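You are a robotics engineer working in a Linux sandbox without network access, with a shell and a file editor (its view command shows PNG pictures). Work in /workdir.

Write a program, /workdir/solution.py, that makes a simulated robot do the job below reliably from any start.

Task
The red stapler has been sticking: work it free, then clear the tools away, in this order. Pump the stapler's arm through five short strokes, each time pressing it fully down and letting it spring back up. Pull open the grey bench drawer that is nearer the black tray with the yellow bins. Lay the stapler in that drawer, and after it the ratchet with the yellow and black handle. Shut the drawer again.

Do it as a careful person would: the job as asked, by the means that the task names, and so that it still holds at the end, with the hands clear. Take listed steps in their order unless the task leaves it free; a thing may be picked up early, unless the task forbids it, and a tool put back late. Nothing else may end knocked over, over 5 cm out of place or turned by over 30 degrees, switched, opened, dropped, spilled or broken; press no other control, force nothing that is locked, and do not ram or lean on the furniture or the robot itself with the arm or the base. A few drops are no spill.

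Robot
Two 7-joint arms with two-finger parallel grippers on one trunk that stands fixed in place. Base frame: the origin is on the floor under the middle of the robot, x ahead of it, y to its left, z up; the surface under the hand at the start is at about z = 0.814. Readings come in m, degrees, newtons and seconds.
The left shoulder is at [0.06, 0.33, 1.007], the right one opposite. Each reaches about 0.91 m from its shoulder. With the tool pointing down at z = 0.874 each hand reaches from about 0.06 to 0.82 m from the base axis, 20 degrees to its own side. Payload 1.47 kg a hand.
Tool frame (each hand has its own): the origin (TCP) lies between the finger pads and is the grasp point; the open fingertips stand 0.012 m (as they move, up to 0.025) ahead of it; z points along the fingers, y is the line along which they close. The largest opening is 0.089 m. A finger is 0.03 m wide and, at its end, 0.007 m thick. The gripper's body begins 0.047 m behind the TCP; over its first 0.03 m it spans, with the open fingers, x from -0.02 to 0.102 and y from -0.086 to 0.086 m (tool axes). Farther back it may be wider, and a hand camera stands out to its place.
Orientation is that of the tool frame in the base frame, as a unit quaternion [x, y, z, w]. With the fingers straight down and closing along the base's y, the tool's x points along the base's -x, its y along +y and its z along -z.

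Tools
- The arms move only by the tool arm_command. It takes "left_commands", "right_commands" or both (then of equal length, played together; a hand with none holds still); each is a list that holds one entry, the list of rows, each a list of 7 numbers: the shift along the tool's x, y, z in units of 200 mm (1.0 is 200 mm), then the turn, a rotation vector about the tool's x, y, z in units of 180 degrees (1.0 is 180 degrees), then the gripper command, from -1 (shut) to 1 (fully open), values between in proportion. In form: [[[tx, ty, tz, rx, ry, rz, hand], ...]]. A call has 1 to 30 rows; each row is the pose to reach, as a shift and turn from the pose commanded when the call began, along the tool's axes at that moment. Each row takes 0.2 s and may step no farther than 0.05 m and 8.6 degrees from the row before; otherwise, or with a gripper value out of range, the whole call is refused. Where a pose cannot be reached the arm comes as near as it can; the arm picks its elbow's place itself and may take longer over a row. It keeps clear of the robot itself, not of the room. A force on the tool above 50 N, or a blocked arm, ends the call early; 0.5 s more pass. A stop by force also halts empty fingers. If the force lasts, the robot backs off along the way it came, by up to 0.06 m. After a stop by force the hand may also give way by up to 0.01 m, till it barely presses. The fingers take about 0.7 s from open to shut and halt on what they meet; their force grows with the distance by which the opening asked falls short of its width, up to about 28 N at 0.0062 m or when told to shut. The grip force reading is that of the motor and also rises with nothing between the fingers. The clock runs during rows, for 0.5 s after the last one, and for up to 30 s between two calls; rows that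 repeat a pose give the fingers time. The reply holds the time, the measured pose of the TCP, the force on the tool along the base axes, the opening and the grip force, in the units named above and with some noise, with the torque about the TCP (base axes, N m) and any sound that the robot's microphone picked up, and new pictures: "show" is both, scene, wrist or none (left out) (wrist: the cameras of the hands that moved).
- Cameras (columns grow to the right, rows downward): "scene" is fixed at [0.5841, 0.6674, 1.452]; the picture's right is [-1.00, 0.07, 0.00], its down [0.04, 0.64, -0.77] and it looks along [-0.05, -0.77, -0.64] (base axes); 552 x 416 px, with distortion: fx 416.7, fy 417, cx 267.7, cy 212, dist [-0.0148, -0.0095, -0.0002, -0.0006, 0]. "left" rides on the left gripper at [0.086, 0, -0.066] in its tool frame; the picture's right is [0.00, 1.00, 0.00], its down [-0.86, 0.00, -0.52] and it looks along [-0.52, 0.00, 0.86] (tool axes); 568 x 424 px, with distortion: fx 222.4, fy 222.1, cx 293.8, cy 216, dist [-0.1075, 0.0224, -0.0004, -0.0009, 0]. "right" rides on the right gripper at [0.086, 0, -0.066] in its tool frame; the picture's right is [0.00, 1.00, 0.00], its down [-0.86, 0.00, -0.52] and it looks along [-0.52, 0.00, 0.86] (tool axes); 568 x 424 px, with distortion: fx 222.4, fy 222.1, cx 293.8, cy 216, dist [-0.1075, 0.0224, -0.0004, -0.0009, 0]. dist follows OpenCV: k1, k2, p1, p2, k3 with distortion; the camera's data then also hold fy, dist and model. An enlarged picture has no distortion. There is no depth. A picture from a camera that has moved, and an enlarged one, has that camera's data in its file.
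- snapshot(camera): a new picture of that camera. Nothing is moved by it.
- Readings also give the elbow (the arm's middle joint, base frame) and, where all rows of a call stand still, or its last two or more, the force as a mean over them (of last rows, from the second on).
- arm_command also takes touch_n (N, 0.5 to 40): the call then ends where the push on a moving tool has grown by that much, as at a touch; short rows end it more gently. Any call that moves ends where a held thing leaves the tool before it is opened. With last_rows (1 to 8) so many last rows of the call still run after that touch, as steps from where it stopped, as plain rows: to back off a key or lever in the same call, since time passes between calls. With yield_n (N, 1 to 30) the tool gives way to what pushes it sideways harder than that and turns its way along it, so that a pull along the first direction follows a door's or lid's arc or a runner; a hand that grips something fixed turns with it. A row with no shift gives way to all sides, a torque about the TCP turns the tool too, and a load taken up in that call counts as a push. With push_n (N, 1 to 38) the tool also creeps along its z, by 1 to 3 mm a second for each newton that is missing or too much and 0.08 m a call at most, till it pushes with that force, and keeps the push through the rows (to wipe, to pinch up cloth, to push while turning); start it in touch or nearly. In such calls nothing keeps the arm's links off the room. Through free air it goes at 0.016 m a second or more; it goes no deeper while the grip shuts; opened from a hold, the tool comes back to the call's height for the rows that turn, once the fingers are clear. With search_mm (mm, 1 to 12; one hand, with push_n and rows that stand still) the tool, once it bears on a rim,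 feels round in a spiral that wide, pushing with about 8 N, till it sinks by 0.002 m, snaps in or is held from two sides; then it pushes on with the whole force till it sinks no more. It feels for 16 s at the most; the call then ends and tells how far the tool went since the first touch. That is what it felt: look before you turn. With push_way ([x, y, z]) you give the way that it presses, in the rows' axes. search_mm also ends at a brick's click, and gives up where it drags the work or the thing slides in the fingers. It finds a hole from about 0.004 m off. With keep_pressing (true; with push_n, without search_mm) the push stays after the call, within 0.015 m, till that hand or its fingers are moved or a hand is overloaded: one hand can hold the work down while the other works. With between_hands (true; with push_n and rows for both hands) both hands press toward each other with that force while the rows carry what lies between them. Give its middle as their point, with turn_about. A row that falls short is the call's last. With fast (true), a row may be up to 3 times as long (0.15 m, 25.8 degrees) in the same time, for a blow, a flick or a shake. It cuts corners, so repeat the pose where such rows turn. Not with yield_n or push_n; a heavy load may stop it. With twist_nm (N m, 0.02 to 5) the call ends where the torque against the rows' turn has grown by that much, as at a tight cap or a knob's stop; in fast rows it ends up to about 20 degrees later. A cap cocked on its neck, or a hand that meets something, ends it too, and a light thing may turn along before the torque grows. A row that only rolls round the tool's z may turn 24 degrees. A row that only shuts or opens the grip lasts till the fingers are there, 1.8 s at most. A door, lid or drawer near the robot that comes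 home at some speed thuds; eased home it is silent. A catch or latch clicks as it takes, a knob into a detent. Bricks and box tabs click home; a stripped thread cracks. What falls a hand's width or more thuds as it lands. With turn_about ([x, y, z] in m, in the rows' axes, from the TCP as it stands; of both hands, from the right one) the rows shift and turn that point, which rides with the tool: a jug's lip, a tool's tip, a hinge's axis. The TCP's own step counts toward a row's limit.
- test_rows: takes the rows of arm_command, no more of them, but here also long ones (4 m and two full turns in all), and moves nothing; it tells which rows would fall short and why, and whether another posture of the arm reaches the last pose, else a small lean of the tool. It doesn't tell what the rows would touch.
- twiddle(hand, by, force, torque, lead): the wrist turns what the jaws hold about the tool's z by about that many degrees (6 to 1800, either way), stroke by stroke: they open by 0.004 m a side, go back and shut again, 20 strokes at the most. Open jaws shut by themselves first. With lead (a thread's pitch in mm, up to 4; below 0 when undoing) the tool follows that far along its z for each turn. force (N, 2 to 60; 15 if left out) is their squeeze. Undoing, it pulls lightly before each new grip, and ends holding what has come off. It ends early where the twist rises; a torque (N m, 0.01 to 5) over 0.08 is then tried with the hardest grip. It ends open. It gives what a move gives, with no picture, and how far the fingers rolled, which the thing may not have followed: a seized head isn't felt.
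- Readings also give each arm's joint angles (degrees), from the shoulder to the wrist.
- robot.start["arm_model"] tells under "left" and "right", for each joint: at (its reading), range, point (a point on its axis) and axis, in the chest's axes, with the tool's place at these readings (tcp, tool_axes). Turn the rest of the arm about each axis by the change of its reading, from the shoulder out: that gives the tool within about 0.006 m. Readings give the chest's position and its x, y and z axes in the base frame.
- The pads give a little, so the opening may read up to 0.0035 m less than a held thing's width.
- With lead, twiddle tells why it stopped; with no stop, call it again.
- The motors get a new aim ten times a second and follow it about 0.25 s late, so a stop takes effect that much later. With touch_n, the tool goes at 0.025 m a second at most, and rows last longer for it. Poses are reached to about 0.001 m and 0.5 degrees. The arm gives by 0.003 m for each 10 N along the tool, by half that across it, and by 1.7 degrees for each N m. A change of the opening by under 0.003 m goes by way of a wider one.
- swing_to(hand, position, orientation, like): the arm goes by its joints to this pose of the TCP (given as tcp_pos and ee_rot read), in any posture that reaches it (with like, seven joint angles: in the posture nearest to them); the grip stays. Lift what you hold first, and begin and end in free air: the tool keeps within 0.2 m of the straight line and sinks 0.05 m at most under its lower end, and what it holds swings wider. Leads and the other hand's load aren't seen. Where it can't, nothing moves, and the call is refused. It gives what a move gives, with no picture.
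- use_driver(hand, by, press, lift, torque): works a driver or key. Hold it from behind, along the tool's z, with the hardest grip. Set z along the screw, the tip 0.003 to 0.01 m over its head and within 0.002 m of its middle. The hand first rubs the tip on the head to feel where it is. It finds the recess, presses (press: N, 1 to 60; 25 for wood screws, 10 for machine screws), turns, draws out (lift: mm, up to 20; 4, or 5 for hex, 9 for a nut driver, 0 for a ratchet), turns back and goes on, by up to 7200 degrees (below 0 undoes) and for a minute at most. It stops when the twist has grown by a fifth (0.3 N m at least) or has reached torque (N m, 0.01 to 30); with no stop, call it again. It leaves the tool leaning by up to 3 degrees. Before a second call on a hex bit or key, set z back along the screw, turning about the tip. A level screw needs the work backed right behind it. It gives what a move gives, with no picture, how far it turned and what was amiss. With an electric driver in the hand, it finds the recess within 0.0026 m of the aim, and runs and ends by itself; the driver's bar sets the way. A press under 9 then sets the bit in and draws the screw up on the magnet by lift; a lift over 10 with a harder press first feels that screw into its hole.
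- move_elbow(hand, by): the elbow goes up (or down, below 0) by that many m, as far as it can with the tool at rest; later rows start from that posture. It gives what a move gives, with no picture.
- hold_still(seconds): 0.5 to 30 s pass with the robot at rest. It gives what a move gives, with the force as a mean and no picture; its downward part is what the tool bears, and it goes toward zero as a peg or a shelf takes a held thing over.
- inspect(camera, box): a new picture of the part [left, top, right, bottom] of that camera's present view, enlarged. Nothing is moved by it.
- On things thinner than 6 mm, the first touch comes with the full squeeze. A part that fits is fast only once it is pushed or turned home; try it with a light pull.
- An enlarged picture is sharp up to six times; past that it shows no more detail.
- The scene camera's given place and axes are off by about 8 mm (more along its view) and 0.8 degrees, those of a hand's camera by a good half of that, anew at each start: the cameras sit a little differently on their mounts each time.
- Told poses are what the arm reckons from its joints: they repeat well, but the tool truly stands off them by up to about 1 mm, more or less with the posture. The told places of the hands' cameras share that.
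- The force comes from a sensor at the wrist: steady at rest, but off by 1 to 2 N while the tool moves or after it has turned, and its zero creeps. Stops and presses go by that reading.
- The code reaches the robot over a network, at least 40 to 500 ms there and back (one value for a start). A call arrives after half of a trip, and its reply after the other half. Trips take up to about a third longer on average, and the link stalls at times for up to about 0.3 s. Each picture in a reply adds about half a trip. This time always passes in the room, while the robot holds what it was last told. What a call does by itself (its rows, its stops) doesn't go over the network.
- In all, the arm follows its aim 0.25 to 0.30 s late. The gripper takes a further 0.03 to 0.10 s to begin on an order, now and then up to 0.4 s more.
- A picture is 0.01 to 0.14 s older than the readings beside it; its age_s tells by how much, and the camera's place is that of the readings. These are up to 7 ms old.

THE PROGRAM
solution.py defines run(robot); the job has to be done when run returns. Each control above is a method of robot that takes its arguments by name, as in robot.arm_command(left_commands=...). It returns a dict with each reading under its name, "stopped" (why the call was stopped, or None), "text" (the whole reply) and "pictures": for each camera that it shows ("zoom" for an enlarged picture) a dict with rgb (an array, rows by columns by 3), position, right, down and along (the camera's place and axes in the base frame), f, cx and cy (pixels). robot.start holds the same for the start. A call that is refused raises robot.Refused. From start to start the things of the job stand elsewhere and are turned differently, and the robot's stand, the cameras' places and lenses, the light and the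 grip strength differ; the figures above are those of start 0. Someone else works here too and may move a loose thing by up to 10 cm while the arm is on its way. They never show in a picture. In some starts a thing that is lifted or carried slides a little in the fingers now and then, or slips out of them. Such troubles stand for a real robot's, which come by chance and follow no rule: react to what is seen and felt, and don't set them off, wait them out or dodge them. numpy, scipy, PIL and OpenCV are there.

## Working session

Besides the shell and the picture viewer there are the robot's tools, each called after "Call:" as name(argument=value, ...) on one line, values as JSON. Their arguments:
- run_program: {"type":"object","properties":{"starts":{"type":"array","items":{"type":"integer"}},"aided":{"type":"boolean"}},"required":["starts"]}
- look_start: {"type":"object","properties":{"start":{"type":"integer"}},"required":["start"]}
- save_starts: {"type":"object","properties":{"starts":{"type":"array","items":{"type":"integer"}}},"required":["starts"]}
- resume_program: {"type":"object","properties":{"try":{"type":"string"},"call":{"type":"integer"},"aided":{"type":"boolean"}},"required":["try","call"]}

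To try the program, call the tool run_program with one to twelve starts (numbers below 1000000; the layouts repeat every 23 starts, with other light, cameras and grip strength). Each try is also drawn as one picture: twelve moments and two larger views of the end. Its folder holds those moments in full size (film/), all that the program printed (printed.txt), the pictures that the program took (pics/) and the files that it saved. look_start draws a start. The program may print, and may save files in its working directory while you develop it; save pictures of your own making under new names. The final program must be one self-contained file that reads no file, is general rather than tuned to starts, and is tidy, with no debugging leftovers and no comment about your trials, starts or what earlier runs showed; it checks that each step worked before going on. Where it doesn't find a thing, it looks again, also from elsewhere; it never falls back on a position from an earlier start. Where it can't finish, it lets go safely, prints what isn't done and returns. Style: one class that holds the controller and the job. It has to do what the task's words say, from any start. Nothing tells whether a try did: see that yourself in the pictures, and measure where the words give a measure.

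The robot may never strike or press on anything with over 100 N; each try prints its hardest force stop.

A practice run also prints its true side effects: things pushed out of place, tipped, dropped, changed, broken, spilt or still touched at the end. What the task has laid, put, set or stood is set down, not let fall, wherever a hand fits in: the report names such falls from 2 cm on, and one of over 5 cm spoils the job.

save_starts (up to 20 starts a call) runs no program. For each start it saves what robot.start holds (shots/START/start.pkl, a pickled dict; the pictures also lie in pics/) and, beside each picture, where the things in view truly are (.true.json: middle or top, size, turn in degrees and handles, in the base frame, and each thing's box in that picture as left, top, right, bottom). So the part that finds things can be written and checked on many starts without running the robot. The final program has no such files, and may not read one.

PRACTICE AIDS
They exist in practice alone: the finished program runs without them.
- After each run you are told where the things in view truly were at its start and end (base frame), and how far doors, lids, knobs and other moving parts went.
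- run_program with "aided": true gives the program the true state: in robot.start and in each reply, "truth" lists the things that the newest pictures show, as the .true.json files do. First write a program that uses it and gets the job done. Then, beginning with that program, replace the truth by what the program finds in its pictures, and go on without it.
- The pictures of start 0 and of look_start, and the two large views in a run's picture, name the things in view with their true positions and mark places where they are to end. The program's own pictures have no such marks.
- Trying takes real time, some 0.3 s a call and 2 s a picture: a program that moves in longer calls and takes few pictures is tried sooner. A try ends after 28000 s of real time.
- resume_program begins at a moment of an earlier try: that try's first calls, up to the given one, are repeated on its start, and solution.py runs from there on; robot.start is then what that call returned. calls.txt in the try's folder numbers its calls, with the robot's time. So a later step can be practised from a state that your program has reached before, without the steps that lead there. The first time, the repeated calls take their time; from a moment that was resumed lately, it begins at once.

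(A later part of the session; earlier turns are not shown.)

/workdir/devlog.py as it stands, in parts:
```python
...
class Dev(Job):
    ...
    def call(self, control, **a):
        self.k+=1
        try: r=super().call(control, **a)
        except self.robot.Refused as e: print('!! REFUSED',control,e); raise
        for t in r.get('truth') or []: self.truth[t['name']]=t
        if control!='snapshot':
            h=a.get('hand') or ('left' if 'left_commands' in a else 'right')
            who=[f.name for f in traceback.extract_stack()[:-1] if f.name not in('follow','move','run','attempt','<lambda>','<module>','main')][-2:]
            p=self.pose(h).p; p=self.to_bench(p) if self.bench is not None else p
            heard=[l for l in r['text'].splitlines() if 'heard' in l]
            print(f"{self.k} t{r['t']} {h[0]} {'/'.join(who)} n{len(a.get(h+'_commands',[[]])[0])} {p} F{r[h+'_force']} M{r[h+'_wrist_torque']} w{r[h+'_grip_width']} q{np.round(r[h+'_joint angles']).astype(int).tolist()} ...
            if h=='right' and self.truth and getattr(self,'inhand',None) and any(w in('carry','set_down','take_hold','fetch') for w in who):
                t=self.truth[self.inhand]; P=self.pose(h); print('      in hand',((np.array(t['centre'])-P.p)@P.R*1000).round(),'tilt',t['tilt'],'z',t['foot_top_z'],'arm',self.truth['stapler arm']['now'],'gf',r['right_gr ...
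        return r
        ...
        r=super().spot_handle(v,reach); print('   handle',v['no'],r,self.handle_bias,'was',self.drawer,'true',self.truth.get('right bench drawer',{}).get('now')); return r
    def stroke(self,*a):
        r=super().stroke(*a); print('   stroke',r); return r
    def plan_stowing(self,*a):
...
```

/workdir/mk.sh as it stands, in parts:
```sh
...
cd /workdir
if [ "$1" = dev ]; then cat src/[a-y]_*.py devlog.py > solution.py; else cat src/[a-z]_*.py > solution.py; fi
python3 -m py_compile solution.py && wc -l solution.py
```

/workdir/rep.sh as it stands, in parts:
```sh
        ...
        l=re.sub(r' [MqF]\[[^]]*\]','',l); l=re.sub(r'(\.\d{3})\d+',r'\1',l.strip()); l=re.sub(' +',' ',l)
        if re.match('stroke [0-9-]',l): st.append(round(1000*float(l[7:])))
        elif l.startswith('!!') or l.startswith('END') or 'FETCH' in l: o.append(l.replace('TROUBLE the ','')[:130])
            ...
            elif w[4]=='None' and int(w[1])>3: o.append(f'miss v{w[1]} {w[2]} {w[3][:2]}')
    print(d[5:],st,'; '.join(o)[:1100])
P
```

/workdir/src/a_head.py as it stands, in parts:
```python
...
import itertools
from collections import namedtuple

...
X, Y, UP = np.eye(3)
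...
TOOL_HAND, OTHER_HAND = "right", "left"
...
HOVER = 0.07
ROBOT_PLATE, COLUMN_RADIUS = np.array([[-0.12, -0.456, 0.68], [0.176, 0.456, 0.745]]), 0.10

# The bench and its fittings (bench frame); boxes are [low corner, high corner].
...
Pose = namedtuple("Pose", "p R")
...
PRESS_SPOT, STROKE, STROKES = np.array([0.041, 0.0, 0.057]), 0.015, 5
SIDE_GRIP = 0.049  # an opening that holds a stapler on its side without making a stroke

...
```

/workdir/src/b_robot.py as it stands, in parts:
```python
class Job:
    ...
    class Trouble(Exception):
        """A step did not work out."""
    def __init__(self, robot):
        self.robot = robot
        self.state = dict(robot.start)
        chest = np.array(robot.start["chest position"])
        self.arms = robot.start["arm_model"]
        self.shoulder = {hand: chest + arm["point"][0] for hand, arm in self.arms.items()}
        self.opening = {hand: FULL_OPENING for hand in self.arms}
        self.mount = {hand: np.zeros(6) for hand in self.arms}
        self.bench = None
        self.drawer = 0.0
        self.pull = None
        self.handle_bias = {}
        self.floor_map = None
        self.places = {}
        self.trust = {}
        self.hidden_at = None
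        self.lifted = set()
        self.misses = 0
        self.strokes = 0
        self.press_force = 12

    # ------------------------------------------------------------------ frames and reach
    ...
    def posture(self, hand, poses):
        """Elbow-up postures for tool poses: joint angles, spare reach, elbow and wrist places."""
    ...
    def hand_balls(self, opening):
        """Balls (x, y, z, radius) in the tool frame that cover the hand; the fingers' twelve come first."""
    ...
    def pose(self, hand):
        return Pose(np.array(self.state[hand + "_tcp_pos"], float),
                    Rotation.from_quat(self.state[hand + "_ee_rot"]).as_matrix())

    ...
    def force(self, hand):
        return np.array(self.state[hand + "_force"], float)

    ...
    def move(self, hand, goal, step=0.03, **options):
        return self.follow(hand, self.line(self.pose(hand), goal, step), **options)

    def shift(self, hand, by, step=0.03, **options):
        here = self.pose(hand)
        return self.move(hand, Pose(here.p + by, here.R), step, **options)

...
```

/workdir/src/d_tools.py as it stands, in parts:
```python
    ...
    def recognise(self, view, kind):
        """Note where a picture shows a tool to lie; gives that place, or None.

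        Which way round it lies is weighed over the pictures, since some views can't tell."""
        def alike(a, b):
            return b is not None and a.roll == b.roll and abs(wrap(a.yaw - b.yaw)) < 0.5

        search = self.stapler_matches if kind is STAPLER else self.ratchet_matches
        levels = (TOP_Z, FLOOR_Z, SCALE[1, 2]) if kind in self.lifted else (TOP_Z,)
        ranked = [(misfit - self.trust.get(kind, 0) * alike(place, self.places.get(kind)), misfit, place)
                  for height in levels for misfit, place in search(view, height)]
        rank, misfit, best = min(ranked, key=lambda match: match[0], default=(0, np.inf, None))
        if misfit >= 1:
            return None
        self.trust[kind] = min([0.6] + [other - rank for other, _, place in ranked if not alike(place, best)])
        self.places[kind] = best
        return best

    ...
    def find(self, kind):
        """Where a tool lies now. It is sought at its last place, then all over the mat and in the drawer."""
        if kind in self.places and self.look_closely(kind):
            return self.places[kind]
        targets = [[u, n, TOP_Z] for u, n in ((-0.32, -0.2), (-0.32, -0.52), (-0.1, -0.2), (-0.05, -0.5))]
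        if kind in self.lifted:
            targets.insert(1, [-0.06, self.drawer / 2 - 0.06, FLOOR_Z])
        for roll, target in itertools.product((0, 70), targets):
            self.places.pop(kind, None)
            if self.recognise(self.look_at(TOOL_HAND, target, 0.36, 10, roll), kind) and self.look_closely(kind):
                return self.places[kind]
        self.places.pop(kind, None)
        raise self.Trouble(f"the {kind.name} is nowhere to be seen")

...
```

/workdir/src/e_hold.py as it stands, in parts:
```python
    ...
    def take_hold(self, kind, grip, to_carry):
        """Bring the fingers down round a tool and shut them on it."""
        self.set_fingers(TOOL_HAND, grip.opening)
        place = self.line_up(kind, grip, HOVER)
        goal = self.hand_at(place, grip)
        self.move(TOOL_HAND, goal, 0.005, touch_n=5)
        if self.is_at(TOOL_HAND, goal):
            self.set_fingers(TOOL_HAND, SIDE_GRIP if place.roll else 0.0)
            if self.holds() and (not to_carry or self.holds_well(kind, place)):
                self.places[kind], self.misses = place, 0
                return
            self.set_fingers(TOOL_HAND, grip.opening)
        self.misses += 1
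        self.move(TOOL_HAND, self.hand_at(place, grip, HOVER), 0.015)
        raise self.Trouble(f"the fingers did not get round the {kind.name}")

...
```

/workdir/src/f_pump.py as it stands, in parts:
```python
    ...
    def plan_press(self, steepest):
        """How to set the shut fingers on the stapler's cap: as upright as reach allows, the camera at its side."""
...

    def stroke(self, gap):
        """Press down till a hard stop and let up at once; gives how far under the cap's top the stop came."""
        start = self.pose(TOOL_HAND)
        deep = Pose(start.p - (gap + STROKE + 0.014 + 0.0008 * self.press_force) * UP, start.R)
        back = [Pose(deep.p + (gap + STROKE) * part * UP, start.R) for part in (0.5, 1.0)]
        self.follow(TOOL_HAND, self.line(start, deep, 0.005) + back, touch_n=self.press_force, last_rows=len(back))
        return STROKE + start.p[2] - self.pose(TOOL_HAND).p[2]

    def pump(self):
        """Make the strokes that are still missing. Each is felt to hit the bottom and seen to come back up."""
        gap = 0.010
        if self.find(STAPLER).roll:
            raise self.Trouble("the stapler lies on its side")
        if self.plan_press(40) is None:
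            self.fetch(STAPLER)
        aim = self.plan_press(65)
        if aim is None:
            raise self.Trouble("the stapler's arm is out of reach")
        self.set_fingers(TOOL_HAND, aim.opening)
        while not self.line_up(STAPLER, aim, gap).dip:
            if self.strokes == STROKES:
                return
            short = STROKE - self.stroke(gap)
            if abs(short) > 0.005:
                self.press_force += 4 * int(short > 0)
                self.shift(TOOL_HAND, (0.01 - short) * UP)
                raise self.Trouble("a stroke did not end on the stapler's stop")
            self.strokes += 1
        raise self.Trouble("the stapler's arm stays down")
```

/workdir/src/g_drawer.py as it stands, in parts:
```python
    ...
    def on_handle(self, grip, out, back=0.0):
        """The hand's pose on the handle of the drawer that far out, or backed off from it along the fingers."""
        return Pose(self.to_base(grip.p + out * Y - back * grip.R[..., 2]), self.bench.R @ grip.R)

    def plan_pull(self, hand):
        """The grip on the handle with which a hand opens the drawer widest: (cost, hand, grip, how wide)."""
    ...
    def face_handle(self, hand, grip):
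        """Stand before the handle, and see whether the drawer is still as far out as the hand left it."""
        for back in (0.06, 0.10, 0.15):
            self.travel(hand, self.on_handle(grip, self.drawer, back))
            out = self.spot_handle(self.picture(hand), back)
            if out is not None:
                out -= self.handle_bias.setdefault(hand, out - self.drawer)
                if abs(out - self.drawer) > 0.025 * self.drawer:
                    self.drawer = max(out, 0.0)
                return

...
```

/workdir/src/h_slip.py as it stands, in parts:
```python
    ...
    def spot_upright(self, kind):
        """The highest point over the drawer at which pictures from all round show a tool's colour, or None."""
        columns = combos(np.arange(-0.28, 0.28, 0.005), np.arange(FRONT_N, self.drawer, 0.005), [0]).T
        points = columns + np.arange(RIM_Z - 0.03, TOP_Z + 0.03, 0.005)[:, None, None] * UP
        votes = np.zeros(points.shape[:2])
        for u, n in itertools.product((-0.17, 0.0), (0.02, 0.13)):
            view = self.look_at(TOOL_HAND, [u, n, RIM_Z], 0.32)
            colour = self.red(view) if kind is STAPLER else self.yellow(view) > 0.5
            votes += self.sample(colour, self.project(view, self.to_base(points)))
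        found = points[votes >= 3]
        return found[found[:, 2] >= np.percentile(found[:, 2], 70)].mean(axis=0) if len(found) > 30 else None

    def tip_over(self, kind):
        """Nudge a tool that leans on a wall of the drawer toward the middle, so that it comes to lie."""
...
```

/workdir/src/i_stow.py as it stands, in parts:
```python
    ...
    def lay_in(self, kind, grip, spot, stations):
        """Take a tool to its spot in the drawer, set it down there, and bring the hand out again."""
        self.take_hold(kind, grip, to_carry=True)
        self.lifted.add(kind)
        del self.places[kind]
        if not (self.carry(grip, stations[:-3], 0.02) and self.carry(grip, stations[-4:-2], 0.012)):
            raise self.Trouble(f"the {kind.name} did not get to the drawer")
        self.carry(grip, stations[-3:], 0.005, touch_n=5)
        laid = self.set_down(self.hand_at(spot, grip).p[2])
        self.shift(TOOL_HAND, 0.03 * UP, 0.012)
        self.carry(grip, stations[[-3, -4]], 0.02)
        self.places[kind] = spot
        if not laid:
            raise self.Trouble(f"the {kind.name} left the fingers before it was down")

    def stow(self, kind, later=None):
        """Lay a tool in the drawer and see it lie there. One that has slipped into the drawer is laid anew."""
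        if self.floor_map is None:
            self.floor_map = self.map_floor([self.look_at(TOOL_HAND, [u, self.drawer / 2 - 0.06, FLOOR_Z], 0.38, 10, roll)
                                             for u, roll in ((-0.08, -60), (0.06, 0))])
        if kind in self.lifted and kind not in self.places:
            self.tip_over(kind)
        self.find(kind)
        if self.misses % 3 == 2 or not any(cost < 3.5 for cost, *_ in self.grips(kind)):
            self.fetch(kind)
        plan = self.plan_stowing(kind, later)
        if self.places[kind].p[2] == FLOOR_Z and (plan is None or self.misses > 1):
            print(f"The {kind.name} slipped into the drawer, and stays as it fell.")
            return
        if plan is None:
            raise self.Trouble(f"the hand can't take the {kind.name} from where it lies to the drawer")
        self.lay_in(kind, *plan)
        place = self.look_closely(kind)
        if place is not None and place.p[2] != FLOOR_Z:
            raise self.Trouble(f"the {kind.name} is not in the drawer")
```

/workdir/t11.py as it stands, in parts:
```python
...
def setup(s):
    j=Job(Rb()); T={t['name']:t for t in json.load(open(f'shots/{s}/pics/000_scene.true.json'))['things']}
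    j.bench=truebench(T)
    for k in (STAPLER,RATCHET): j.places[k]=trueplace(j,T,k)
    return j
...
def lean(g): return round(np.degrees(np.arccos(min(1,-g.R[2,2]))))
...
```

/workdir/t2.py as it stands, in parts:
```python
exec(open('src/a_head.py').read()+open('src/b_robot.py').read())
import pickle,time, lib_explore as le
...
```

```bash
cd /workdir && sed 's/ M\[[^]]*\]//; s/ q\[[^]]*\]//' runs/016_start1/log.txt | sed -n '/upright/,/^END/p' | cut -c1-170; echo;  sed 's/ M\[[^]]*\]//; s/ q\[[^]]*\]//' runs/016_start4/log.txt | sed -n '/^6[7-9] /,/^74 /p' | head -16| cut -c1-170; echo; sed 's/ M\[[^]]*\]//; s/ q\[[^]]*\]//' runs/016_start5/log.txt | sed -n '/^END/,$p' | cut -c1-170 | sed -n '8,22p;30,42p'
```

```text
!! upright None
73 t158.2 r look_at/travel n15 [-0.4042 -0.1279  1.0814] F[2.3, -1.2, 0.1] w0.0887 
   see 19 look_at ratchet [-0.1028  0.1983  0.649 ] 15 roll 0.0 dip 0.00 trust 0.14 err [ 0.6 -2.8  0. ] 0.4
75 t162.3 r look_at/travel n15 [-0.1659  0.2     0.9637] F[2.3, -0.9, 0.0] w0.0887 
   see 20 look_at ratchet [-0.1043  0.2005  0.649 ] 14 roll 0.0 dip 0.00 trust 0.60 err [-0.9 -0.6  0. ] 0.3
   plan x0.032 [ 0.34  0.   -0.94] [-0.1    0.204] 15.0 h 0.694 1.0s
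77 t165.0 r take_hold/set_fingers n2 [-0.1659  0.1998  0.9639] F[2.3, -0.8, -0.1] w0.0441 
      in hand [-26.  -6. 304.] tilt 0 z [0.649, 0.681] arm -0.0 gf 0.1
78 t169.8 r line_up/travel n21 [-0.0775  0.2077  0.9284] F[1.1, 0.0, -0.2] w0.0441 
79 t172.0 r line_up/travel n7 [-0.0733  0.2096  0.7482] F[0.9, -0.2, -0.4] w0.0441 
   see 21 line_up ratchet [-0.1053  0.2006  0.649 ] 17 roll 0.0 dip 0.00 trust 0.60 err [-1.9 -0.5  0. ] 2.8
81 t175.7 r take_hold/take_hold n14 [-0.0746  0.2098  0.6791] F[0.1, 0.4, 0.0] w0.0441 
      in hand [33. -0.  3.] tilt 0 z [0.649, 0.681] arm -0.0 gf 0.2
82 t177.2 r take_hold/set_fingers n2 [-0.0747  0.2093  0.679 ] F[0.5, -1.3, 0.4] w0.0157 
      in hand [34.  0.  3.] tilt 0 z [0.649, 0.681] arm -0.0 gf 26.2
   see 22 holds_well ratchet [-0.101   0.1983  0.649 ] 6 roll 0.0 dip 0.00 trust 0.60 err [ 3.1 -2.1  0. ] -11.2
84 t178.9 r carry/carry n4 [-0.0686  0.2129  0.7237] F[0.1, 0.7, -2.1] w0.0157 
      in hand [33.  1.  2.] tilt 0 z [0.693, 0.726] arm -0.0 gf 25.7
85 t180.3 r carry/carry n4 [-0.0697  0.2124  0.7482] F[-0.1, 0.3, -2.3] w0.0157 
      in hand [33.  1.  3.] tilt 0 z [0.718, 0.751] arm -0.0 gf 25.7
86 t183.0 r carry/carry n10 [-0.0685  0.2118  0.7138] F[0.0, -0.1, -2.3] w0.0157 
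      in hand [34.  1.  2.] tilt 0 z [0.684, 0.717] arm -0.0 gf 25.8
87 t186.5 r set_down/shift n16 [-0.0685  0.2123  0.6789] F[0.0, -0.2, -2.4] w0.0157 STOP stopped in row 15 (right hand): touch
      in hand [34.  0.  2.] tilt 0 z [0.649, 0.682] arm -0.0 gf 26.0
88 t187.7 r set_down/set_fingers n2 [-0.0685  0.2123  0.6789] F[-0.2, -0.1, 0.1] w0.0275 
      in hand [34.  0.  2.] tilt 0 z [0.649, 0.681] arm -0.0 gf 0.1
89 t189.0 r lay_in/shift n3 [-0.0694  0.2121  0.7083] F[-0.1, -0.1, -0.1] w0.0275 
90 t190.2 r carry/carry n3 [-0.0688  0.2124  0.7241] F[-0.4, 0.2, -0.3] w0.0275 
      in hand [49.  0. 45.] tilt 0 z [0.649, 0.681] arm -0.0 gf 0.1
91 t196.1 r look_at/travel n26 [-0.1577  0.2077  0.965 ] F[1.5, -0.7, -0.2] w0.0275 
92 t197.2 r look_at/travel n2 [-0.1631  0.2061  0.9675] F[1.7, -1.0, -0.1] w0.0275 
93 t198.6 r look_at/set_fingers n2 [-0.163   0.2062  0.9674] F[1.5, -0.8, 0.0] w0.0884 
   see 23 look_at ratchet [-0.0998  0.2043  0.649 ] 16 roll 0.0 dip 0.00 trust 0.60 err [-1.3 -0.3  0. ] 0.4
END 0 stapler [-0.099  0.058  0.649] tilt 0 ratchet [-0.098  0.205  0.649] tilt 0

67 t155.5 r take_hold/set_fingers n2 [-0.2394  0.1992  0.9304] F[-0.2, -0.1, -0.1] w0.0861 
      in hand [  1.   2. 273.] tilt 100 z [0.646, 0.71] arm -0.0 gf 0.0
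68 t160.6 r line_up/travel n21 [-0.1501  0.1902  0.7478] F[0.2, -0.1, -0.4] w0.0861 
   see 18 line_up stapler [-0.1553  0.1849  0.649 ] -113 roll 1.6 dip 0.00 trust 0.43 err [-16.8   6.7   3. ] -1.1
70 t165.0 r take_hold/take_hold n14 [-0.1507  0.1909  0.6789] F[0.1, 0.6, 1.3] w0.0861 
      in hand [  7. -16.   0.] tilt 100 z [0.646, 0.71] arm -0.0 gf 0.7
71 t166.6 r take_hold/set_fingers n2 [-0.1502  0.1915  0.6797] F[1.2, 1.1, 2.7] w0.0512 
      in hand [ 6. -7.  5.] tilt 92 z [0.646, 0.704] arm 7.6 gf 9.8
   see 19 holds_well stapler [-0.1563  0.1846  0.649 ] -108 roll 1.6 dip 0.00 trust 0.60 err [-9.3  2.2  3. ] 5.5
73 t169.1 r carry/carry n13 [-0.1486  0.1692  0.7212] F[-0.3, 0.2, -2.1] w0.0504 heard: thud STOP stopped in row 7 (right hand): the held thing left the tool; the command
      in hand [  5. -10.   9.] tilt 83 z [0.658, 0.765] arm 5.9 gf 5.7
!! TROUBLE the stapler did not get to the drawer
74 t171.6 r set_down/shift n19 [-0.1492  0.1683  0.7037] F[0.0, -0.4, -1.8] w0.0504 STOP stopped in row 9 (right hand): touch

   handle 25 0.35017173027077264 {'left': np.float64(0.00550000000000006)} was 0.3456717302707726 true 0.3453
93 t180.1 l shut_drawer/slide_drawer n1 [-0.0001  0.38    0.7296] F[0.0, -0.4, 0.0] w0.0323 
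94 t182.3 l shut_drawer/slide_drawer n8 [-0.0001  0.3506  0.7039] F[-0.1, 0.1, -0.2] w0.0323 
95 t183.8 l slide_drawer/set_fingers n2 [-0.0001  0.3509  0.7036] F[-0.2, 0.9, 0.2] w0.0118 
96 t189.8 l shut_drawer/slide_drawer n27 [0.001  0.0159 0.7029] F[-0.6, 4.6, 0.5] w0.0118 
97 t194.2 l shut_drawer/slide_drawer n30 [0.0009 0.0061 0.7028] F[0.3, 1.4, -0.3] w0.0118 STOP stopped in row 19 (left hand): touch
98 t195.7 l slide_drawer/set_fingers n2 [0.0009 0.0061 0.7028] F[0.0, 0.0, -0.4] w0.0323 
99 t197.3 l slide_drawer/shift n5 [0.0001 0.0516 0.741 ] F[-0.2, 0.0, -0.6] w0.0323 
100 t198.5 l face_handle/travel n3 [0.0007 0.0519 0.7436] F[-0.1, -0.3, -0.4] w0.0323 
   handle 26 0.009526454014780661 {'left': np.float64(0.00550000000000006)} was 0.0015264540147805986 true -0.0
!! TROUBLE the drawer did not go home
END 0 stapler [-0.098 -0.302  0.649] tilt 0 ratchet [-0.189 -0.257  0.647] tilt 91
102 t200.0 r park/travel n3 [-0.7153 -0.096   1.1065] F[0.4, -0.2, -0.1] w0.0889 
103 t201.0 l slide_drawer/set_fingers n2 [0.0008 0.0519 0.7435] F[-0.1, -0.3, -0.4] w0.0323 
104 t203.1 l slide_drawer/swing_over n7 [0.0017 0.0524 0.9249] F[-0.2, 0.4, 0.0] w0.0323 
112 t213.7 l shut_drawer/slide_drawer n8 [0.0012 0.0047 0.705 ] F[0.0, -0.6, 0.5] w0.0323 
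113 t215.2 l slide_drawer/set_fingers n2 [0.0009 0.006  0.7031] F[-2.8, 2.3, 0.2] w0.0118 
114 t221.2 l shut_drawer/slide_drawer n27 [0.0008 0.0102 0.7029] F[5.6, 0.3, -0.8] w0.0118 
115 t224.8 l shut_drawer/slide_drawer n23 [0.0008 0.0059 0.7029] F[-1.6, 2.0, 0.1] w0.0118 STOP stopped in row 15 (left hand): touch
116 t226.0 l slide_drawer/set_fingers n2 [0.0008 0.0059 0.703 ] F[0.1, -0.4, -0.3] w0.0323 
117 t227.5 l slide_drawer/shift n4 [-0.0001  0.0515  0.7414] F[0.0, 0.2, 0.2] w0.0323 
118 t228.7 l face_handle/travel n3 [0.0006 0.0525 0.7426] F[-0.3, 0.2, -0.1] w0.0323 
   handle 28 0.00581410512848521 {'left': np.float64(0.00550000000000006)} was 0.0013141051284851508 true -0.0
120 t234.5 l park/travel n25 [0.0205 0.6426 1.1054] F[0.2, -0.2, -0.3] w0.0323 
121 t235.8 r park/travel n3 [-0.7154 -0.0961  1.1076] F[0.4, 0.1, -0.2] w0.0889 
```

```bash
cd /workdir && cat t11.py; cat > t20.py <<'P'
from t11 import *
for s in (10,13,20,22):
    j=setup(s)
    for hand in j.arms:
        c,h,g,w=j.plan_pull(hand)
        P=j.on_handle(g,w,0.06); b=j.hand_balls(0.032); o='left' if hand=='right' else 'right'
        _,_,e,wr=j.posture(hand,Pose(P.p+0.1*UP,P.R))
        C=P.p+b[:,:3]@P.R.T-j.shoulder[o]
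        print(s,hand,round(c,1),round(w,3),g.R[:,2].round(2),g.R[:,0].round(2),'hand',(np.hypot(C[:,0],C[:,1])-b[:,3]).min().round(3),'wrist',(np.linalg.norm((wr[0]-j.shoulder[o])[:2])-0.075).round(3),(wr[0]-j.shoulder[o]).round(2),C[-1].round(2))
P
python3 t20.py
```

```text
from off import *
M=np.load('floor285.npy')
def setup(s):
    j=Job(Rb()); T={t['name']:t for t in json.load(open(f'shots/{s}/pics/000_scene.true.json'))['things']}
    j.bench=truebench(T)
    for k in (STAPLER,RATCHET): j.places[k]=trueplace(j,T,k)
    return j
def pull(j): return min((j.plan_pull(h) for h in j.arms),key=lambda p:p[0])
def lean(g): return round(np.degrees(np.arccos(min(1,-g.R[2,2]))))
def fmap(j): j.floor_map=ndimage.shift(M,(round((j.drawer-0.285)/MAP_CELL),0),order=0,mode='nearest')
if __name__=='__main__':
  for s in map(int,sys.argv[1:]) if sys.argv[1:] else range(23):
    j=setup(s); out=[s]; t0=time.time()
    try:
        a=j.plan_press(65); out+=['press',lean(a),'x%.1f'%a.R[0,0]]
    except Job.Trouble as e: out+=[e]
    _,h,g,w=pull(j); j.drawer=w; out+=[h,g.R[:,2].round(1),'%.3f'%w]
    fmap(j)
    for k,l in ((STAPLER,RATCHET),(RATCHET,None)):
        try:
            pr=j.grips(k)[0][0]; g,sp,st=j.plan_stowing(k,l); j.places[k]=sp
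            out+=['|',k.name[:2],'$%.1f'%pr,lean(g),sp.p[:2].round(3),round(np.degrees(sp.yaw)),'h%.3f'%(st[1,2]-TOP_Z),'sw%d,%d'%(np.degrees(st[2,3]-st[0,3]),np.degrees(st[-1,3]-st[2,3])),'sl%.2f'%np.linalg.norm(st[-1]-st[-2])]
        except Job.Trouble as e: out+=[e]
    print(*out,'%.0fs'%(time.time()-t0),flush=True)
10 left -172.0 0.222 [ 0.5  -0.43 -0.75] [-0.87 -0.25 -0.43] hand 0.285 wrist 0.328 [0.08 0.39 0.07] [ 0.08  0.32 -0.06]
10 right -202.0 0.222 [ 0.   -0.5  -0.87] [1. 0. 0.] hand 0.114 wrist 0.163 [ 0.09 -0.22  0.08] [ 0.06 -0.15 -0.02]
13 left -185.0 0.228 [-0.5  -0.43 -0.75] [ 0.87 -0.25 -0.43] hand 0.491 wrist 0.544 [0.22 0.58 0.06] [ 0.28  0.62 -0.06]
13 right -218.0 0.228 [ 0.   -0.64 -0.77] [1. 0. 0.] hand 0.11 wrist 0.142 [ 0.12 -0.18  0.07] [ 0.11 -0.11 -0.05]
20 left -188.3 0.222 [ 0.26 -0.48 -0.84] [-0.97 -0.13 -0.22] hand 0.286 wrist 0.334 [0.08 0.4  0.08] [ 0.06  0.33 -0.03]
20 right -201.4 0.222 [ 0.   -0.5  -0.87] [1. 0. 0.] hand 0.194 wrist 0.258 [ 0.09 -0.32  0.08] [ 0.06 -0.25 -0.02]
22 left -283.7 0.324 [-0.5  -0.75 -0.43] [ 0.87 -0.43 -0.25] hand 0.581 wrist 0.684 [ 0.21  0.73 -0.01] [ 0.23  0.78 -0.16]
22 right -304.0 0.324 [ 0.   -0.5  -0.87] [1. 0. 0.] hand 0.12 wrist 0.136 [ 0.15 -0.15  0.09] [ 0.15 -0.07 -0.02]
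```

```bash
cd /workdir && python3 - <<'P'
import re
def sub(f,a,b):
    s=open(f).read(); assert a in s,(f,a); open(f,'w').write(s.replace(a,b))
sub('src/a_head.py',"0.745]]), 0.10\n","0.745]]), 0.14\n")
sub('src/a_head.py',"from collections import namedtuple","from collections import Counter, namedtuple")
sub('src/b_robot.py',"self.lifted = set()","self.lifts = Counter()")
sub('src/d_tools.py',"if kind in self.lifted else","if self.lifts[kind] else")
sub('src/d_tools.py',"if kind in self.lifted:\n            targets","if self.lifts[kind]:\n            targets")
sub('src/d_tools.py',"""        self.places.pop(kind, None)
        raise self.Trouble(f"the {kind.name} is nowhere""","""        self.places.pop(kind, None)
        if self.lifts[kind]:
            self.tip_over(kind)
        raise self.Trouble(f"the {kind.name} is nowhere""")
sub('src/i_stow.py',"""        if kind in self.lifted and kind not in self.places:
            self.tip_over(kind)
""","")
sub('src/i_stow.py',"self.lifted.add(kind)","self.lifts[kind] += 1")
sub('src/e_hold.py',"SIDE_GRIP if place.roll else 0.0","SIDE_GRIP if place.roll and self.lifts[kind] < 3 else 0.0")
sub('src/h_slip.py',"found = points[votes >= 3]","found = points[votes >= max(3, np.sort(votes, axis=None)[-40])]")
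sub('src/h_slip.py',"if len(found) > 30 else","if len(found) >= 40 else")
sub('src/g_drawer.py',"> 0.025 * self.drawer:","> 0.005 + 0.01 * self.drawer:")
P
python3 t20.py; python3 t11.py 10 13 20 22; ./mk.sh dev
```

```text
10 left -172.0 0.222 [ 0.5  -0.43 -0.75] [-0.87 -0.25 -0.43] hand 0.285 wrist 0.328 [0.08 0.39 0.07] [ 0.08  0.32 -0.06]
10 right -183.9 0.222 [ 0.26 -0.48 -0.84] [0.97 0.13 0.22] hand 0.149 wrist 0.24 [ 0.11 -0.29  0.06] [ 0.06 -0.23 -0.03]
13 left -185.0 0.228 [-0.5  -0.43 -0.75] [ 0.87 -0.25 -0.43] hand 0.491 wrist 0.544 [0.22 0.58 0.06] [ 0.28  0.62 -0.06]
13 right -208.0 0.228 [ 0.   -0.5  -0.87] [1. 0. 0.] hand 0.157 wrist 0.188 [ 0.15 -0.22  0.09] [ 0.15 -0.14 -0.02]
20 left -188.3 0.222 [ 0.26 -0.48 -0.84] [-0.97 -0.13 -0.22] hand 0.286 wrist 0.334 [0.08 0.4  0.08] [ 0.06  0.33 -0.03]
20 right -201.4 0.222 [ 0.   -0.5  -0.87] [1. 0. 0.] hand 0.194 wrist 0.258 [ 0.09 -0.32  0.08] [ 0.06 -0.25 -0.02]
22 left -283.7 0.324 [-0.5  -0.75 -0.43] [ 0.87 -0.43 -0.25] hand 0.581 wrist 0.684 [ 0.21  0.73 -0.01] [ 0.23  0.78 -0.16]
22 right -288.5 0.324 [-0.26 -0.48 -0.84] [ 0.97 -0.13 -0.22] hand 0.186 wrist 0.141 [ 0.2  -0.07  0.09] [ 0.23  0.   -0.03]
10 press 20 x-0.1 right [ 0.3 -0.5 -0.8] 0.222 | st $1.2 30 [0.04  0.015] 60 h0.045 sw-59,-10 sl0.04 | ra $0.6 20 [-0.1    0.078] 195 h0.150 sw-29,-10 sl0.00 5s
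13 press 10 x-0.2 right [ 0.  -0.5 -0.9] 0.228 | st $1.6 12 [-0.06   0.092] 15 h0.105 sw29,8 sl0.00 | ra $1.2 12 [-0.02 -0.02] 45 h0.045 sw29,-26 sl0.11 8s
20 press 50 x-0.5 right [ 0.  -0.5 -0.9] 0.222 | st $5.9 35 [0.04  0.001] 255 h0.045 sw-14,9 sl0.06 | ra $1.2 30 [-0.1    0.078] 195 h0.045 sw-44,-19 sl0.00 10s
22 press 0 x-0.2 right [-0.3 -0.5 -0.8] 0.324 | st $0.2 0 [0.12 0.05] 315 h0.045 sw45,34 sl0.00 | ra $1.2 30 [-0.06   0.036] 15 h0.045 sw105,-53 sl0.00 10s
1283 solution.py
```

Call:
run_program(starts=[56,36,66,68,79,59], aided=true)

```text
start 56: the program ran to its end; ended at 252 s after 120 calls; force stops 0; side effects: none; picture: runs/017_start56/film.png
truly, at the start (base frame, m): stapler arm middle [0.836, -0.107, 0.867], turned to -0.0 degrees (shut 0.0, open 9.0); right bench drawer middle [0.706, 0.181, 0.679], slid to 0.0 (shut 0.0, open 0.36); stapler middle [0.835, -0.108, 0.842], turned 40.0 degrees; ratchet middle [0.695, -0.261, 0.842], turned -34.0 degrees; scale power key middle [0.622, 0.14, 0.869], slid to -0.0 (shut 0.0, open 0.002); tare key middle [0.622, 0.1, 0.869], slid to -0.0 (shut 0.0, open 0.002)
truly, at the end (base frame, m): stapler arm middle [0.647, 0.062, 0.69], turned to -0.0 degrees (shut 0.0, open 9.0); right bench drawer middle [0.706, 0.181, 0.679], slid to -0.0 (shut 0.0, open 0.36); stapler middle [0.646, 0.063, 0.665], turned -75.0 degrees; ratchet middle [0.646, 0.262, 0.665], turned 90.0 degrees; nut middle [0.63, 0.623, 0.844], turned 25.0 degrees; bolt middle [0.658, 0.457, 0.839], turned 66.0 degrees; nut middle [0.658, 0.632, 0.844], turned 2.0 degrees; nut middle [0.652, 0.665, 0.844], turned -21.0 degrees; steel parts dish middle [0.66, 0.635, 0.847], turned -90.0 degrees; bolt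 middle [0.684, 0.507, 0.839], turned -176.0 degrees
truly, parts that move: stapler arm turns from 0 (shut) to 9 (open) degrees: -0 at the start, -0 to 1.5 on the way, -0 at the end; right bench drawer slides from 0 (shut) to 360 (open) mm: 0 at the start, 0 to 216.9 on the way, -0 at the end; scale power key slides from 0 (shut) to 2 (open) mm: -0 at the start, -0 to -0 on the way, -0 at the end; tare key slides from 0 (shut) to 2 (open) mm: -0 at the start, -0 to -0 on the way, -0 at the end; remote power key slides from 0 (shut) to 2 (open) mm: -0 at the start, -0 to -0 on the way, -0 at the end; down key slides from 0 (shut) to 2 (open) mm: -0 at the start, -0 to -0 on the way, -0 at the end; lift key slides from 0 (shut) to 2 (open) mm: -0 at the start, -0 to -0 on the way, -0 at the end; come key slides from 0 (shut) to 2 (open) mm: -0 at the start, -0 to -0 on the way, -0 at the end

start 36: the program ran to its end; ended at 269 s after 121 calls; force stops 0; side effects: none; picture: runs/017_start36/film.png
truly, at the start (base frame, m): stapler arm middle [0.735, -0.428, 0.867], turned to -0.0 degrees (shut 0.0, open 9.0); right bench drawer middle [0.627, -0.23, 0.679], slid to 0.0 (shut 0.0, open 0.36); stapler middle [0.736, -0.428, 0.842], turned -158.0 degrees; ratchet middle [0.721, -0.71, 0.842], turned 86.0 degrees; scale power key middle [0.539, -0.2, 0.869], slid to -0.0 (shut 0.0, open 0.002); tare key middle [0.511, -0.228, 0.869], slid to -0.0 (shut 0.0, open 0.002); parts scale middle [0.665, -0.219, 0.863], turned -135.0 degrees; bolt middle [0.788, 0.0, 0.839], turned 21.0 degrees; bolt middle [0.806, -0.032, 0.839], turned -134.0 degrees; bolt stock bin middle [0.835, -0.036, 0.889], turned 45.0 degrees; parts bin middle [0.25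, -0.698, 0.877], turned -135.0 degrees
truly, at the end (base frame, m): stapler arm middle [0.535, -0.225, 0.69], turned to -0.0 degrees (shut 0.0, open 9.0); right bench drawer middle [0.627, -0.23, 0.679], slid to -0.0 (shut 0.0, open 0.36); ratchet middle [0.65, -0.251, 0.67], turned 91.0 degrees; parts bin middle [0.25, -0.698, 0.877], turned -135.0 degrees; tare key middle [0.511, -0.228, 0.869], slid to -0.0 (shut 0.0, open 0.002); parts bin middle [0.131, -0.815, 0.877], turned -134.0 degrees
truly, parts that move: stapler arm turns from 0 (shut) to 9 (open) degrees: -0 at the start, -0 to 1.3 on the way, -0 at the end; right bench drawer slides from 0 (shut) to 360 (open) mm: 0 at the start, 0 to 223.7 on the way, -0 at the end; scale power key slides from 0 (shut) to 2 (open) mm: -0 at the start, -0 to -0 on the way, -0 at the end; tare key slides from 0 (shut) to 2 (open) mm: -0 at the start, -0 to -0 on the way, -0 at the end; down key slides from 0 (shut) to 2 (open) mm: -0 at the start, -0 to -0 on the way, -0 at the end; come key slides from 0 (shut) to 2 (open) mm: -0 at the start, -0 to -0 on the way, -0 at the end; remote power key slides from 0 (shut) to 2 (open) mm: -0 at the start, -0 to -0 on the way, -0 at the end; lift key slides from 0 (shut) to 2 (open) mm: -0 at the start, -0 to -0 on the way, -0 at the end

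start 66: the program ran to its end; ended at 303 s after 148 calls; force stops 0; side effects: none; picture: runs/017_start66/film.png
truly, at the start (base frame, m): stapler arm middle [0.882, -0.09, 0.867], turned to -0.0 degrees (shut 0.0, open 9.0); right bench drawer middle [0.706, 0.081, 0.679], slid to 0.0 (shut 0.0, open 0.36); stapler middle [0.883, -0.09, 0.842], turned 171.0 degrees; ratchet middle [0.805, -0.188, 0.842], turned -10.0 degrees; scale power key middle [0.622, 0.04, 0.869], slid to -0.0 (shut 0.0, open 0.002); tare key middle [0.622, 0.0, 0.869], slid to -0.0 (shut 0.0, open 0.002); bolt middle [0.658, 0.357, 0.839], turned 66.0 degrees; parts scale middle [0.725, 0.115, 0.863], turned -90.0 degrees
truly, at the end (base frame, m): stapler arm middle [0.727, 0.124, 0.697], turned to -0.0 degrees (shut 0.0, open 9.0); right bench drawer middle [0.706, 0.081, 0.679], slid to 0.0 (shut 0.0, open 0.36); stapler middle [0.727, 0.126, 0.672], turned 166.0 degrees; ratchet middle [0.642, -0.019, 0.665], turned -75.0 degrees; nut middle [0.63, 0.523, 0.844], turned 25.0 degrees; print key middle [0.655, 0.655, 0.901], slid to -0.0 (shut 0.0, open 0.002); nut middle [0.652, 0.565, 0.844], turned -21.0 degrees; nut middle [0.658, 0.532, 0.844], turned 2.0 degrees; steel parts dish middle [0.66, 0.535, 0.847], turned -90.0 degrees; nut middle [0.664, 0.504, 0.844], turned -90.0 degrees; printer power key middle [0.655, 0.735, 0.901], slid to -0.0 (shut 0.0, open 0.002); nut middle [0.69, 0.546, 0.844], turned -44.0 degrees
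truly, parts that move: stapler arm turns from 0 (shut) to 9 (open) degrees: -0 at the start, -0 to 1.6 on the way, -0 at the end; right bench drawer slides from 0 (shut) to 360 (open) mm: 0 at the start, 0 to 221.8 on the way, 0 at the end; scale power key slides from 0 (shut) to 2 (open) mm: -0 at the start, -0 to -0 on the way, -0 at the end; tare key slides from 0 (shut) to 2 (open) mm: -0 at the start, -0 to -0 on the way, -0 at the end; print key slides from 0 (shut) to 2 (open) mm: -0 at the start, -0 to -0 on the way, -0 at the end; printer power key slides from 0 (shut) to 2 (open) mm: -0 at the start, -0 to -0 on the way, -0 at the end; remote power key slides from 0 (shut) to 2 (open) mm: -0 at the start, -0 to -0 on the way, -0 at the end; down key slides from 0 (shut) to 2 (open) mm: -0 at the start, -0 to -0 on the way, -0 at the end

start 68: the program ran to its end; ended at 275 s after 130 calls; force stops 0; side effects: none; picture: runs/017_start68/film.png
truly, at the start (base frame, m): stapler arm middle [0.593, -0.507, 0.867], turned to -0.0 degrees (shut 0.0, open 9.0); right bench drawer middle [0.698, -0.23, 0.679], slid to 0.0 (shut 0.0, open 0.36); stapler middle [0.593, -0.508, 0.842], turned 101.0 degrees; ratchet middle [0.695, -0.733, 0.842], turned 8.0 degrees; scale power key middle [0.61, -0.2, 0.869], slid to -0.0 (shut 0.0, open 0.002); tare key middle [0.582, -0.228, 0.869], slid to -0.0 (shut 0.0, open 0.002)
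truly, at the end (base frame, m): stapler arm middle [0.816, -0.207, 0.69], turned to -0.0 degrees (shut 0.0, open 9.0); right bench drawer middle [0.698, -0.23, 0.679], slid to -0.0 (shut 0.0, open 0.36); stapler middle [0.817, -0.207, 0.665], turned 165.0 degrees; ratchet middle [0.718, -0.336, 0.665], turned 60.0 degrees; parts bin middle [0.32, -0.698, 0.877], turned -135.0 degrees; parts bin middle [0.201, -0.815, 0.877], turned -134.0 degrees
truly, parts that move: stapler arm turns from 0 (shut) to 9 (open) degrees: -0 at the start, -0 to -0 on the way, -0 at the end; right bench drawer slides from 0 (shut) to 360 (open) mm: 0 at the start, 0 to 325.3 on the way, -0 at the end; scale power key slides from 0 (shut) to 2 (open) mm: -0 at the start, -0 to -0 on the way, -0 at the end; tare key slides from 0 (shut) to 2 (open) mm: -0 at the start, -0 to -0 on the way, -0 at the end; remote power key slides from 0 (shut) to 2 (open) mm: -0 at the start, -0 to -0 on the way, -0 at the end; down key slides from 0 (shut) to 2 (open) mm: -0 at the start, -0 to -0 on the way, -0 at the end; lift key slides from 0 (shut) to 2 (open) mm: -0 at the start, -0 to -0 on the way, -0 at the end; come key slides from 0 (shut) to 2 (open) mm: -0 at the start, -0 to -0 on the way, -0 at the end

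start 79: the program ran to its end; ended at 257 s after 117 calls; force stops 0; side effects: none; picture: runs/017_start79/film.png
truly, at the start (base frame, m): stapler arm middle [0.836, -0.107, 0.867], turned to -0.0 degrees (shut 0.0, open 9.0); right bench drawer middle [0.706, 0.181, 0.679], slid to 0.0 (shut 0.0, open 0.36); stapler middle [0.835, -0.108, 0.842], turned 40.0 degrees; ratchet middle [0.695, -0.261, 0.842], turned -34.0 degrees; scale power key middle [0.622, 0.14, 0.869], slid to -0.0 (shut 0.0, open 0.002); tare key middle [0.622, 0.1, 0.869], slid to -0.0 (shut 0.0, open 0.002); parts scale middle [0.725, 0.215, 0.863], turned -90.0 degrees
truly, at the end (base frame, m): stapler arm middle [0.708, 0.218, 0.698], turned to -0.0 degrees (shut 0.0, open 9.0); right bench drawer middle [0.706, 0.181, 0.679], slid to 0.0 (shut 0.0, open 0.36); stapler middle [0.705, 0.221, 0.673], turned -30.0 degrees; ratchet middle [0.648, 0.08, 0.665], turned -75.0 degrees; nut middle [0.63, 0.623, 0.844], turned 25.0 degrees; nut middle [0.658, 0.632, 0.844], turned 2.0 degrees; nut middle [0.652, 0.665, 0.844], turned -21.0 degrees; steel parts dish middle [0.66, 0.635, 0.847], turned -90.0 degrees; bolt middle [0.684, 0.507, 0.839], turned -176.0 degrees
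truly, parts that move: stapler arm turns from 0 (shut) to 9 (open) degrees: -0 at the start, -0 to 1.6 on the way, -0 at the end; right bench drawer slides from 0 (shut) to 360 (open) mm: 0 at the start, 0 to 218.2 on the way, 0 at the end; scale power key slides from 0 (shut) to 2 (open) mm: -0 at the start, -0 to -0 on the way, -0 at the end; tare key slides from 0 (shut) to 2 (open) mm: -0 at the start, -0 to -0 on the way, -0 at the end; remote power key slides from 0 (shut) to 2 (open) mm: -0 at the start, -0 to -0 on the way, -0 at the end; down key slides from 0 (shut) to 2 (open) mm: -0 at the start, -0 to -0 on the way, -0 at the end; lift key slides from 0 (shut) to 2 (open) mm: -0 at the start, -0 to -0 on the way, -0 at the end; come key slides from 0 (shut) to 2 (open) mm: -0 at the start, -0 to -0 on the way, -0 at the end

start 59: the program ran to its end; ended at 298 s after 118 calls; force stops 0; side effects: none; picture: runs/017_start59/film.png
truly, at the start (base frame, m): stapler arm middle [0.735, -0.428, 0.867], turned to -0.0 degrees (shut 0.0, open 9.0); right bench drawer middle [0.627, -0.23, 0.679], slid to 0.0 (shut 0.0, open 0.36); stapler middle [0.736, -0.428, 0.842], turned -158.0 degrees; ratchet middle [0.721, -0.71, 0.842], turned 86.0 degrees; scale power key middle [0.539, -0.2, 0.869], slid to -0.0 (shut 0.0, open 0.002); tare key middle [0.511, -0.228, 0.869], slid to -0.0 (shut 0.0, open 0.002); parts bin middle [0.25, -0.698, 0.877], turned -135.0 degrees; parts scale middle [0.665, -0.219, 0.863], turned -135.0 degrees
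truly, at the end (base frame, m): stapler arm middle [0.5, -0.273, 0.69], turned to -0.0 degrees (shut 0.0, open 9.0); right bench drawer middle [0.627, -0.23, 0.679], slid to 0.0 (shut 0.0, open 0.36); stapler middle [0.501, -0.272, 0.665], turned -120.0 degrees; ratchet middle [0.659, -0.116, 0.666], turned -135.0 degrees; parts bin middle [0.25, -0.698, 0.877], turned -135.0 degrees; tare key middle [0.511, -0.228, 0.869], slid to -0.0 (shut 0.0, open 0.002); parts bin middle [0.131, -0.815, 0.877], turned -134.0 degrees
truly, parts that move: stapler arm turns from 0 (shut) to 9 (open) degrees: -0 at the start, -0 to 0.9 on the way, -0 at the end; right bench drawer slides from 0 (shut) to 360 (open) mm: 0 at the start, 0 to 226.9 on the way, 0 at the end; scale power key slides from 0 (shut) to 2 (open) mm: -0 at the start, -0 to -0 on the way, -0 at the end; tare key slides from 0 (shut) to 2 (open) mm: -0 at the start, -0 to -0 on the way, -0 at the end; down key slides from 0 (shut) to 2 (open) mm: -0 at the start, -0 to -0 on the way, -0 at the end; come key slides from 0 (shut) to 2 (open) mm: -0 at the start, -0 to -0 on the way, -0 at the end; remote power key slides from 0 (shut) to 2 (open) mm: -0 at the start, -0 to -0 on the way, -0 at the end; lift key slides from 0 (shut) to 2 (open) mm: -0 at the start, -0 to -0 on the way, -0 at the end
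```

```bash
cd /workdir && ./rep.sh 017
```

```text
017_start36 [15, 15, 16, 16, 15] h 0.931; h 0.871; miss v22 look_at ra; END 5 stapler [-0.062 0.094 0.649] tilt 0 ratchet [ 0.001 -0.006 0.646] tilt 6
017_start56 [15, 15, 16, 16, 15] h 0.871; miss v17 holds_well st; h 0.976; ERR v21 holds_well ra  [ 1.2 -2.1 0. ] 8.9; END 5 stapler [-0.118 0.079 0.649] tilt 0 ratchet [0.081 0.079 0.649] tilt 1
017_start59 [16, 17, 17, 16, 17] miss v4 look_at ra; h 0.871; h 0.871; END 5 stapler [-0.121 0.086 0.649] tilt 0 ratchet [0.101 0.084 0.645] tilt 11
017_start66 [17, 17, 14, 16, 15] plan FETCH (array([-0.045, -0.005, 0.036]), array([ 0.34, 0.32, -0.88]), array([0. , 0.13, 0. ])); !! stapler is no longer where it was; plan FETCH (array([-0.005, -0.005, 0.036]), array([ 0.34, 0.32, -0.88]), array([-0.019, 0.046, 0. ])); h 0.871; miss v23 holds_well st; h 0.871; miss v27 holds_well ra; END 5 stapler [0.045 0. 0.648] tilt 7 ratchet [-0.1 0.085 0.649] tilt 0
017_start68 [16, 16, 15, 15, 15] ERR v3 look_at st  [10.2 8.9 0. ] -169.7; ERR v4 look_at st  [-0.4 -2.4 0. ] -167.1; !! stapler is no longer where it was; h 0.871; h 0.871; miss v23 holds_well ra; END 5 stapler [0.1 0.058 0.649] tilt 0 ratchet [-0.061 0.037 0.649] tilt 0
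017_start79 [17, 17, 17, 18, 17] h 0.871; ERR v17 holds_well st  [ 1.1 -2.4 0. ] -0.2 lie; h 0.976; miss v21 holds_well ra; END 5 stapler [0.041 0.021 0.648] tilt 7 ratchet [-0.101 0.077 0.649] tilt 0
```

```bash
cd /workdir && cp -r src src_v1 && python3 - <<'P'
def sub(f,a,b):
    s=open(f).read(); assert a in s,(f,a); open(f,'w').write(s.replace(a,b))
s=open('src/f_pump.py').read()
a=s.index("    def stroke("); b=s.index("    def pump(")
s=s[:a]+'''    def stroke(self, gap):
        """Press the stapler's arm down and let it up again; tells whether its stop was felt at the right depth."""
        start, idle = self.pose(TOOL_HAND), self.force(TOOL_HAND)
        for extra in (0.004, 0.007, 0.010):
            self.move(TOOL_HAND, Pose(start.p - (gap + STROKE + extra) * UP, start.R), 0.011)
            push = (self.force(TOOL_HAND) - idle)[2]
            short = gap + STROKE - (start.p - self.pose(TOOL_HAND).p)[2]
            if push > STOP_FORCE * (1 if short < 0.005 else 3):
                break
        self.move(TOOL_HAND, start, 0.016)
        return push > STOP_FORCE and abs(short) < 0.005

'''+s[b:]
s=s.replace("""            short = STROKE - self.stroke(gap)
            if abs(short) > 0.005:
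                self.press_force += 4 * int(short > 0)
                self.shift(TOOL_HAND, (0.01 - short) * UP)
""","""            if not self.stroke(gap):
""")
open('src/f_pump.py','w').write(s)
sub('src/b_robot.py',"        self.press_force = 12\n","")
sub('src/a_head.py',"SIDE_GRIP =","STOP_FORCE = 11  # N, well over what the arm's spring pushes back with\nSIDE_GRIP =")
sub('devlog.py',"r=super().stroke(*a); print('   stroke',r); return r","self.z0=self.pose('right').p[2]-a[0]; self.f0=self.force('right'); return super().stroke(*a)")
sub('devlog.py',"            if h=='right' and self.truth and getattr","            if 'stroke' in who and self.pose(h).p[2]<self.z0: print('   stroke',f\"{1000*(self.z0-self.pose(h).p[2]):.0f}/{(self.force(h)-self.f0)[2]:.0f}N/{self.truth.get('stapler arm',{}).get('now')}\")\n            if h=='right' and self.truth and getattr")
sub('rep.sh',"st.append(round(1000*float(l[7:])))","st.append(l[7:])")
sub('rep.sh',"print(d[5:],st,","print(d[5:],*st,")
P
./mk.sh dev; cat >> solution.py <<'P'
Dev.open_drawer=Dev.shut_drawer=lambda s:None
Dev.stow=lambda s,k,later=None:None
P
python3 - <<'P'
from t11 import *
print([(s,lean(setup(s).plan_press(65))) for s in range(23)])
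P
```

```text
1285 solution.py
[(0, 0), (1, 5), (2, 0), (3, 0), (4, 30), (5, 0), (6, 0), (7, 10), (8, 0), (9, 0), (10, 20), (11, 30), (12, 35), (13, 10), (14, 20), (15, 0), (16, 0), (17, 0), (18, 0), (19, 0), (20, 50), (21, 20), (22, 0)]
```

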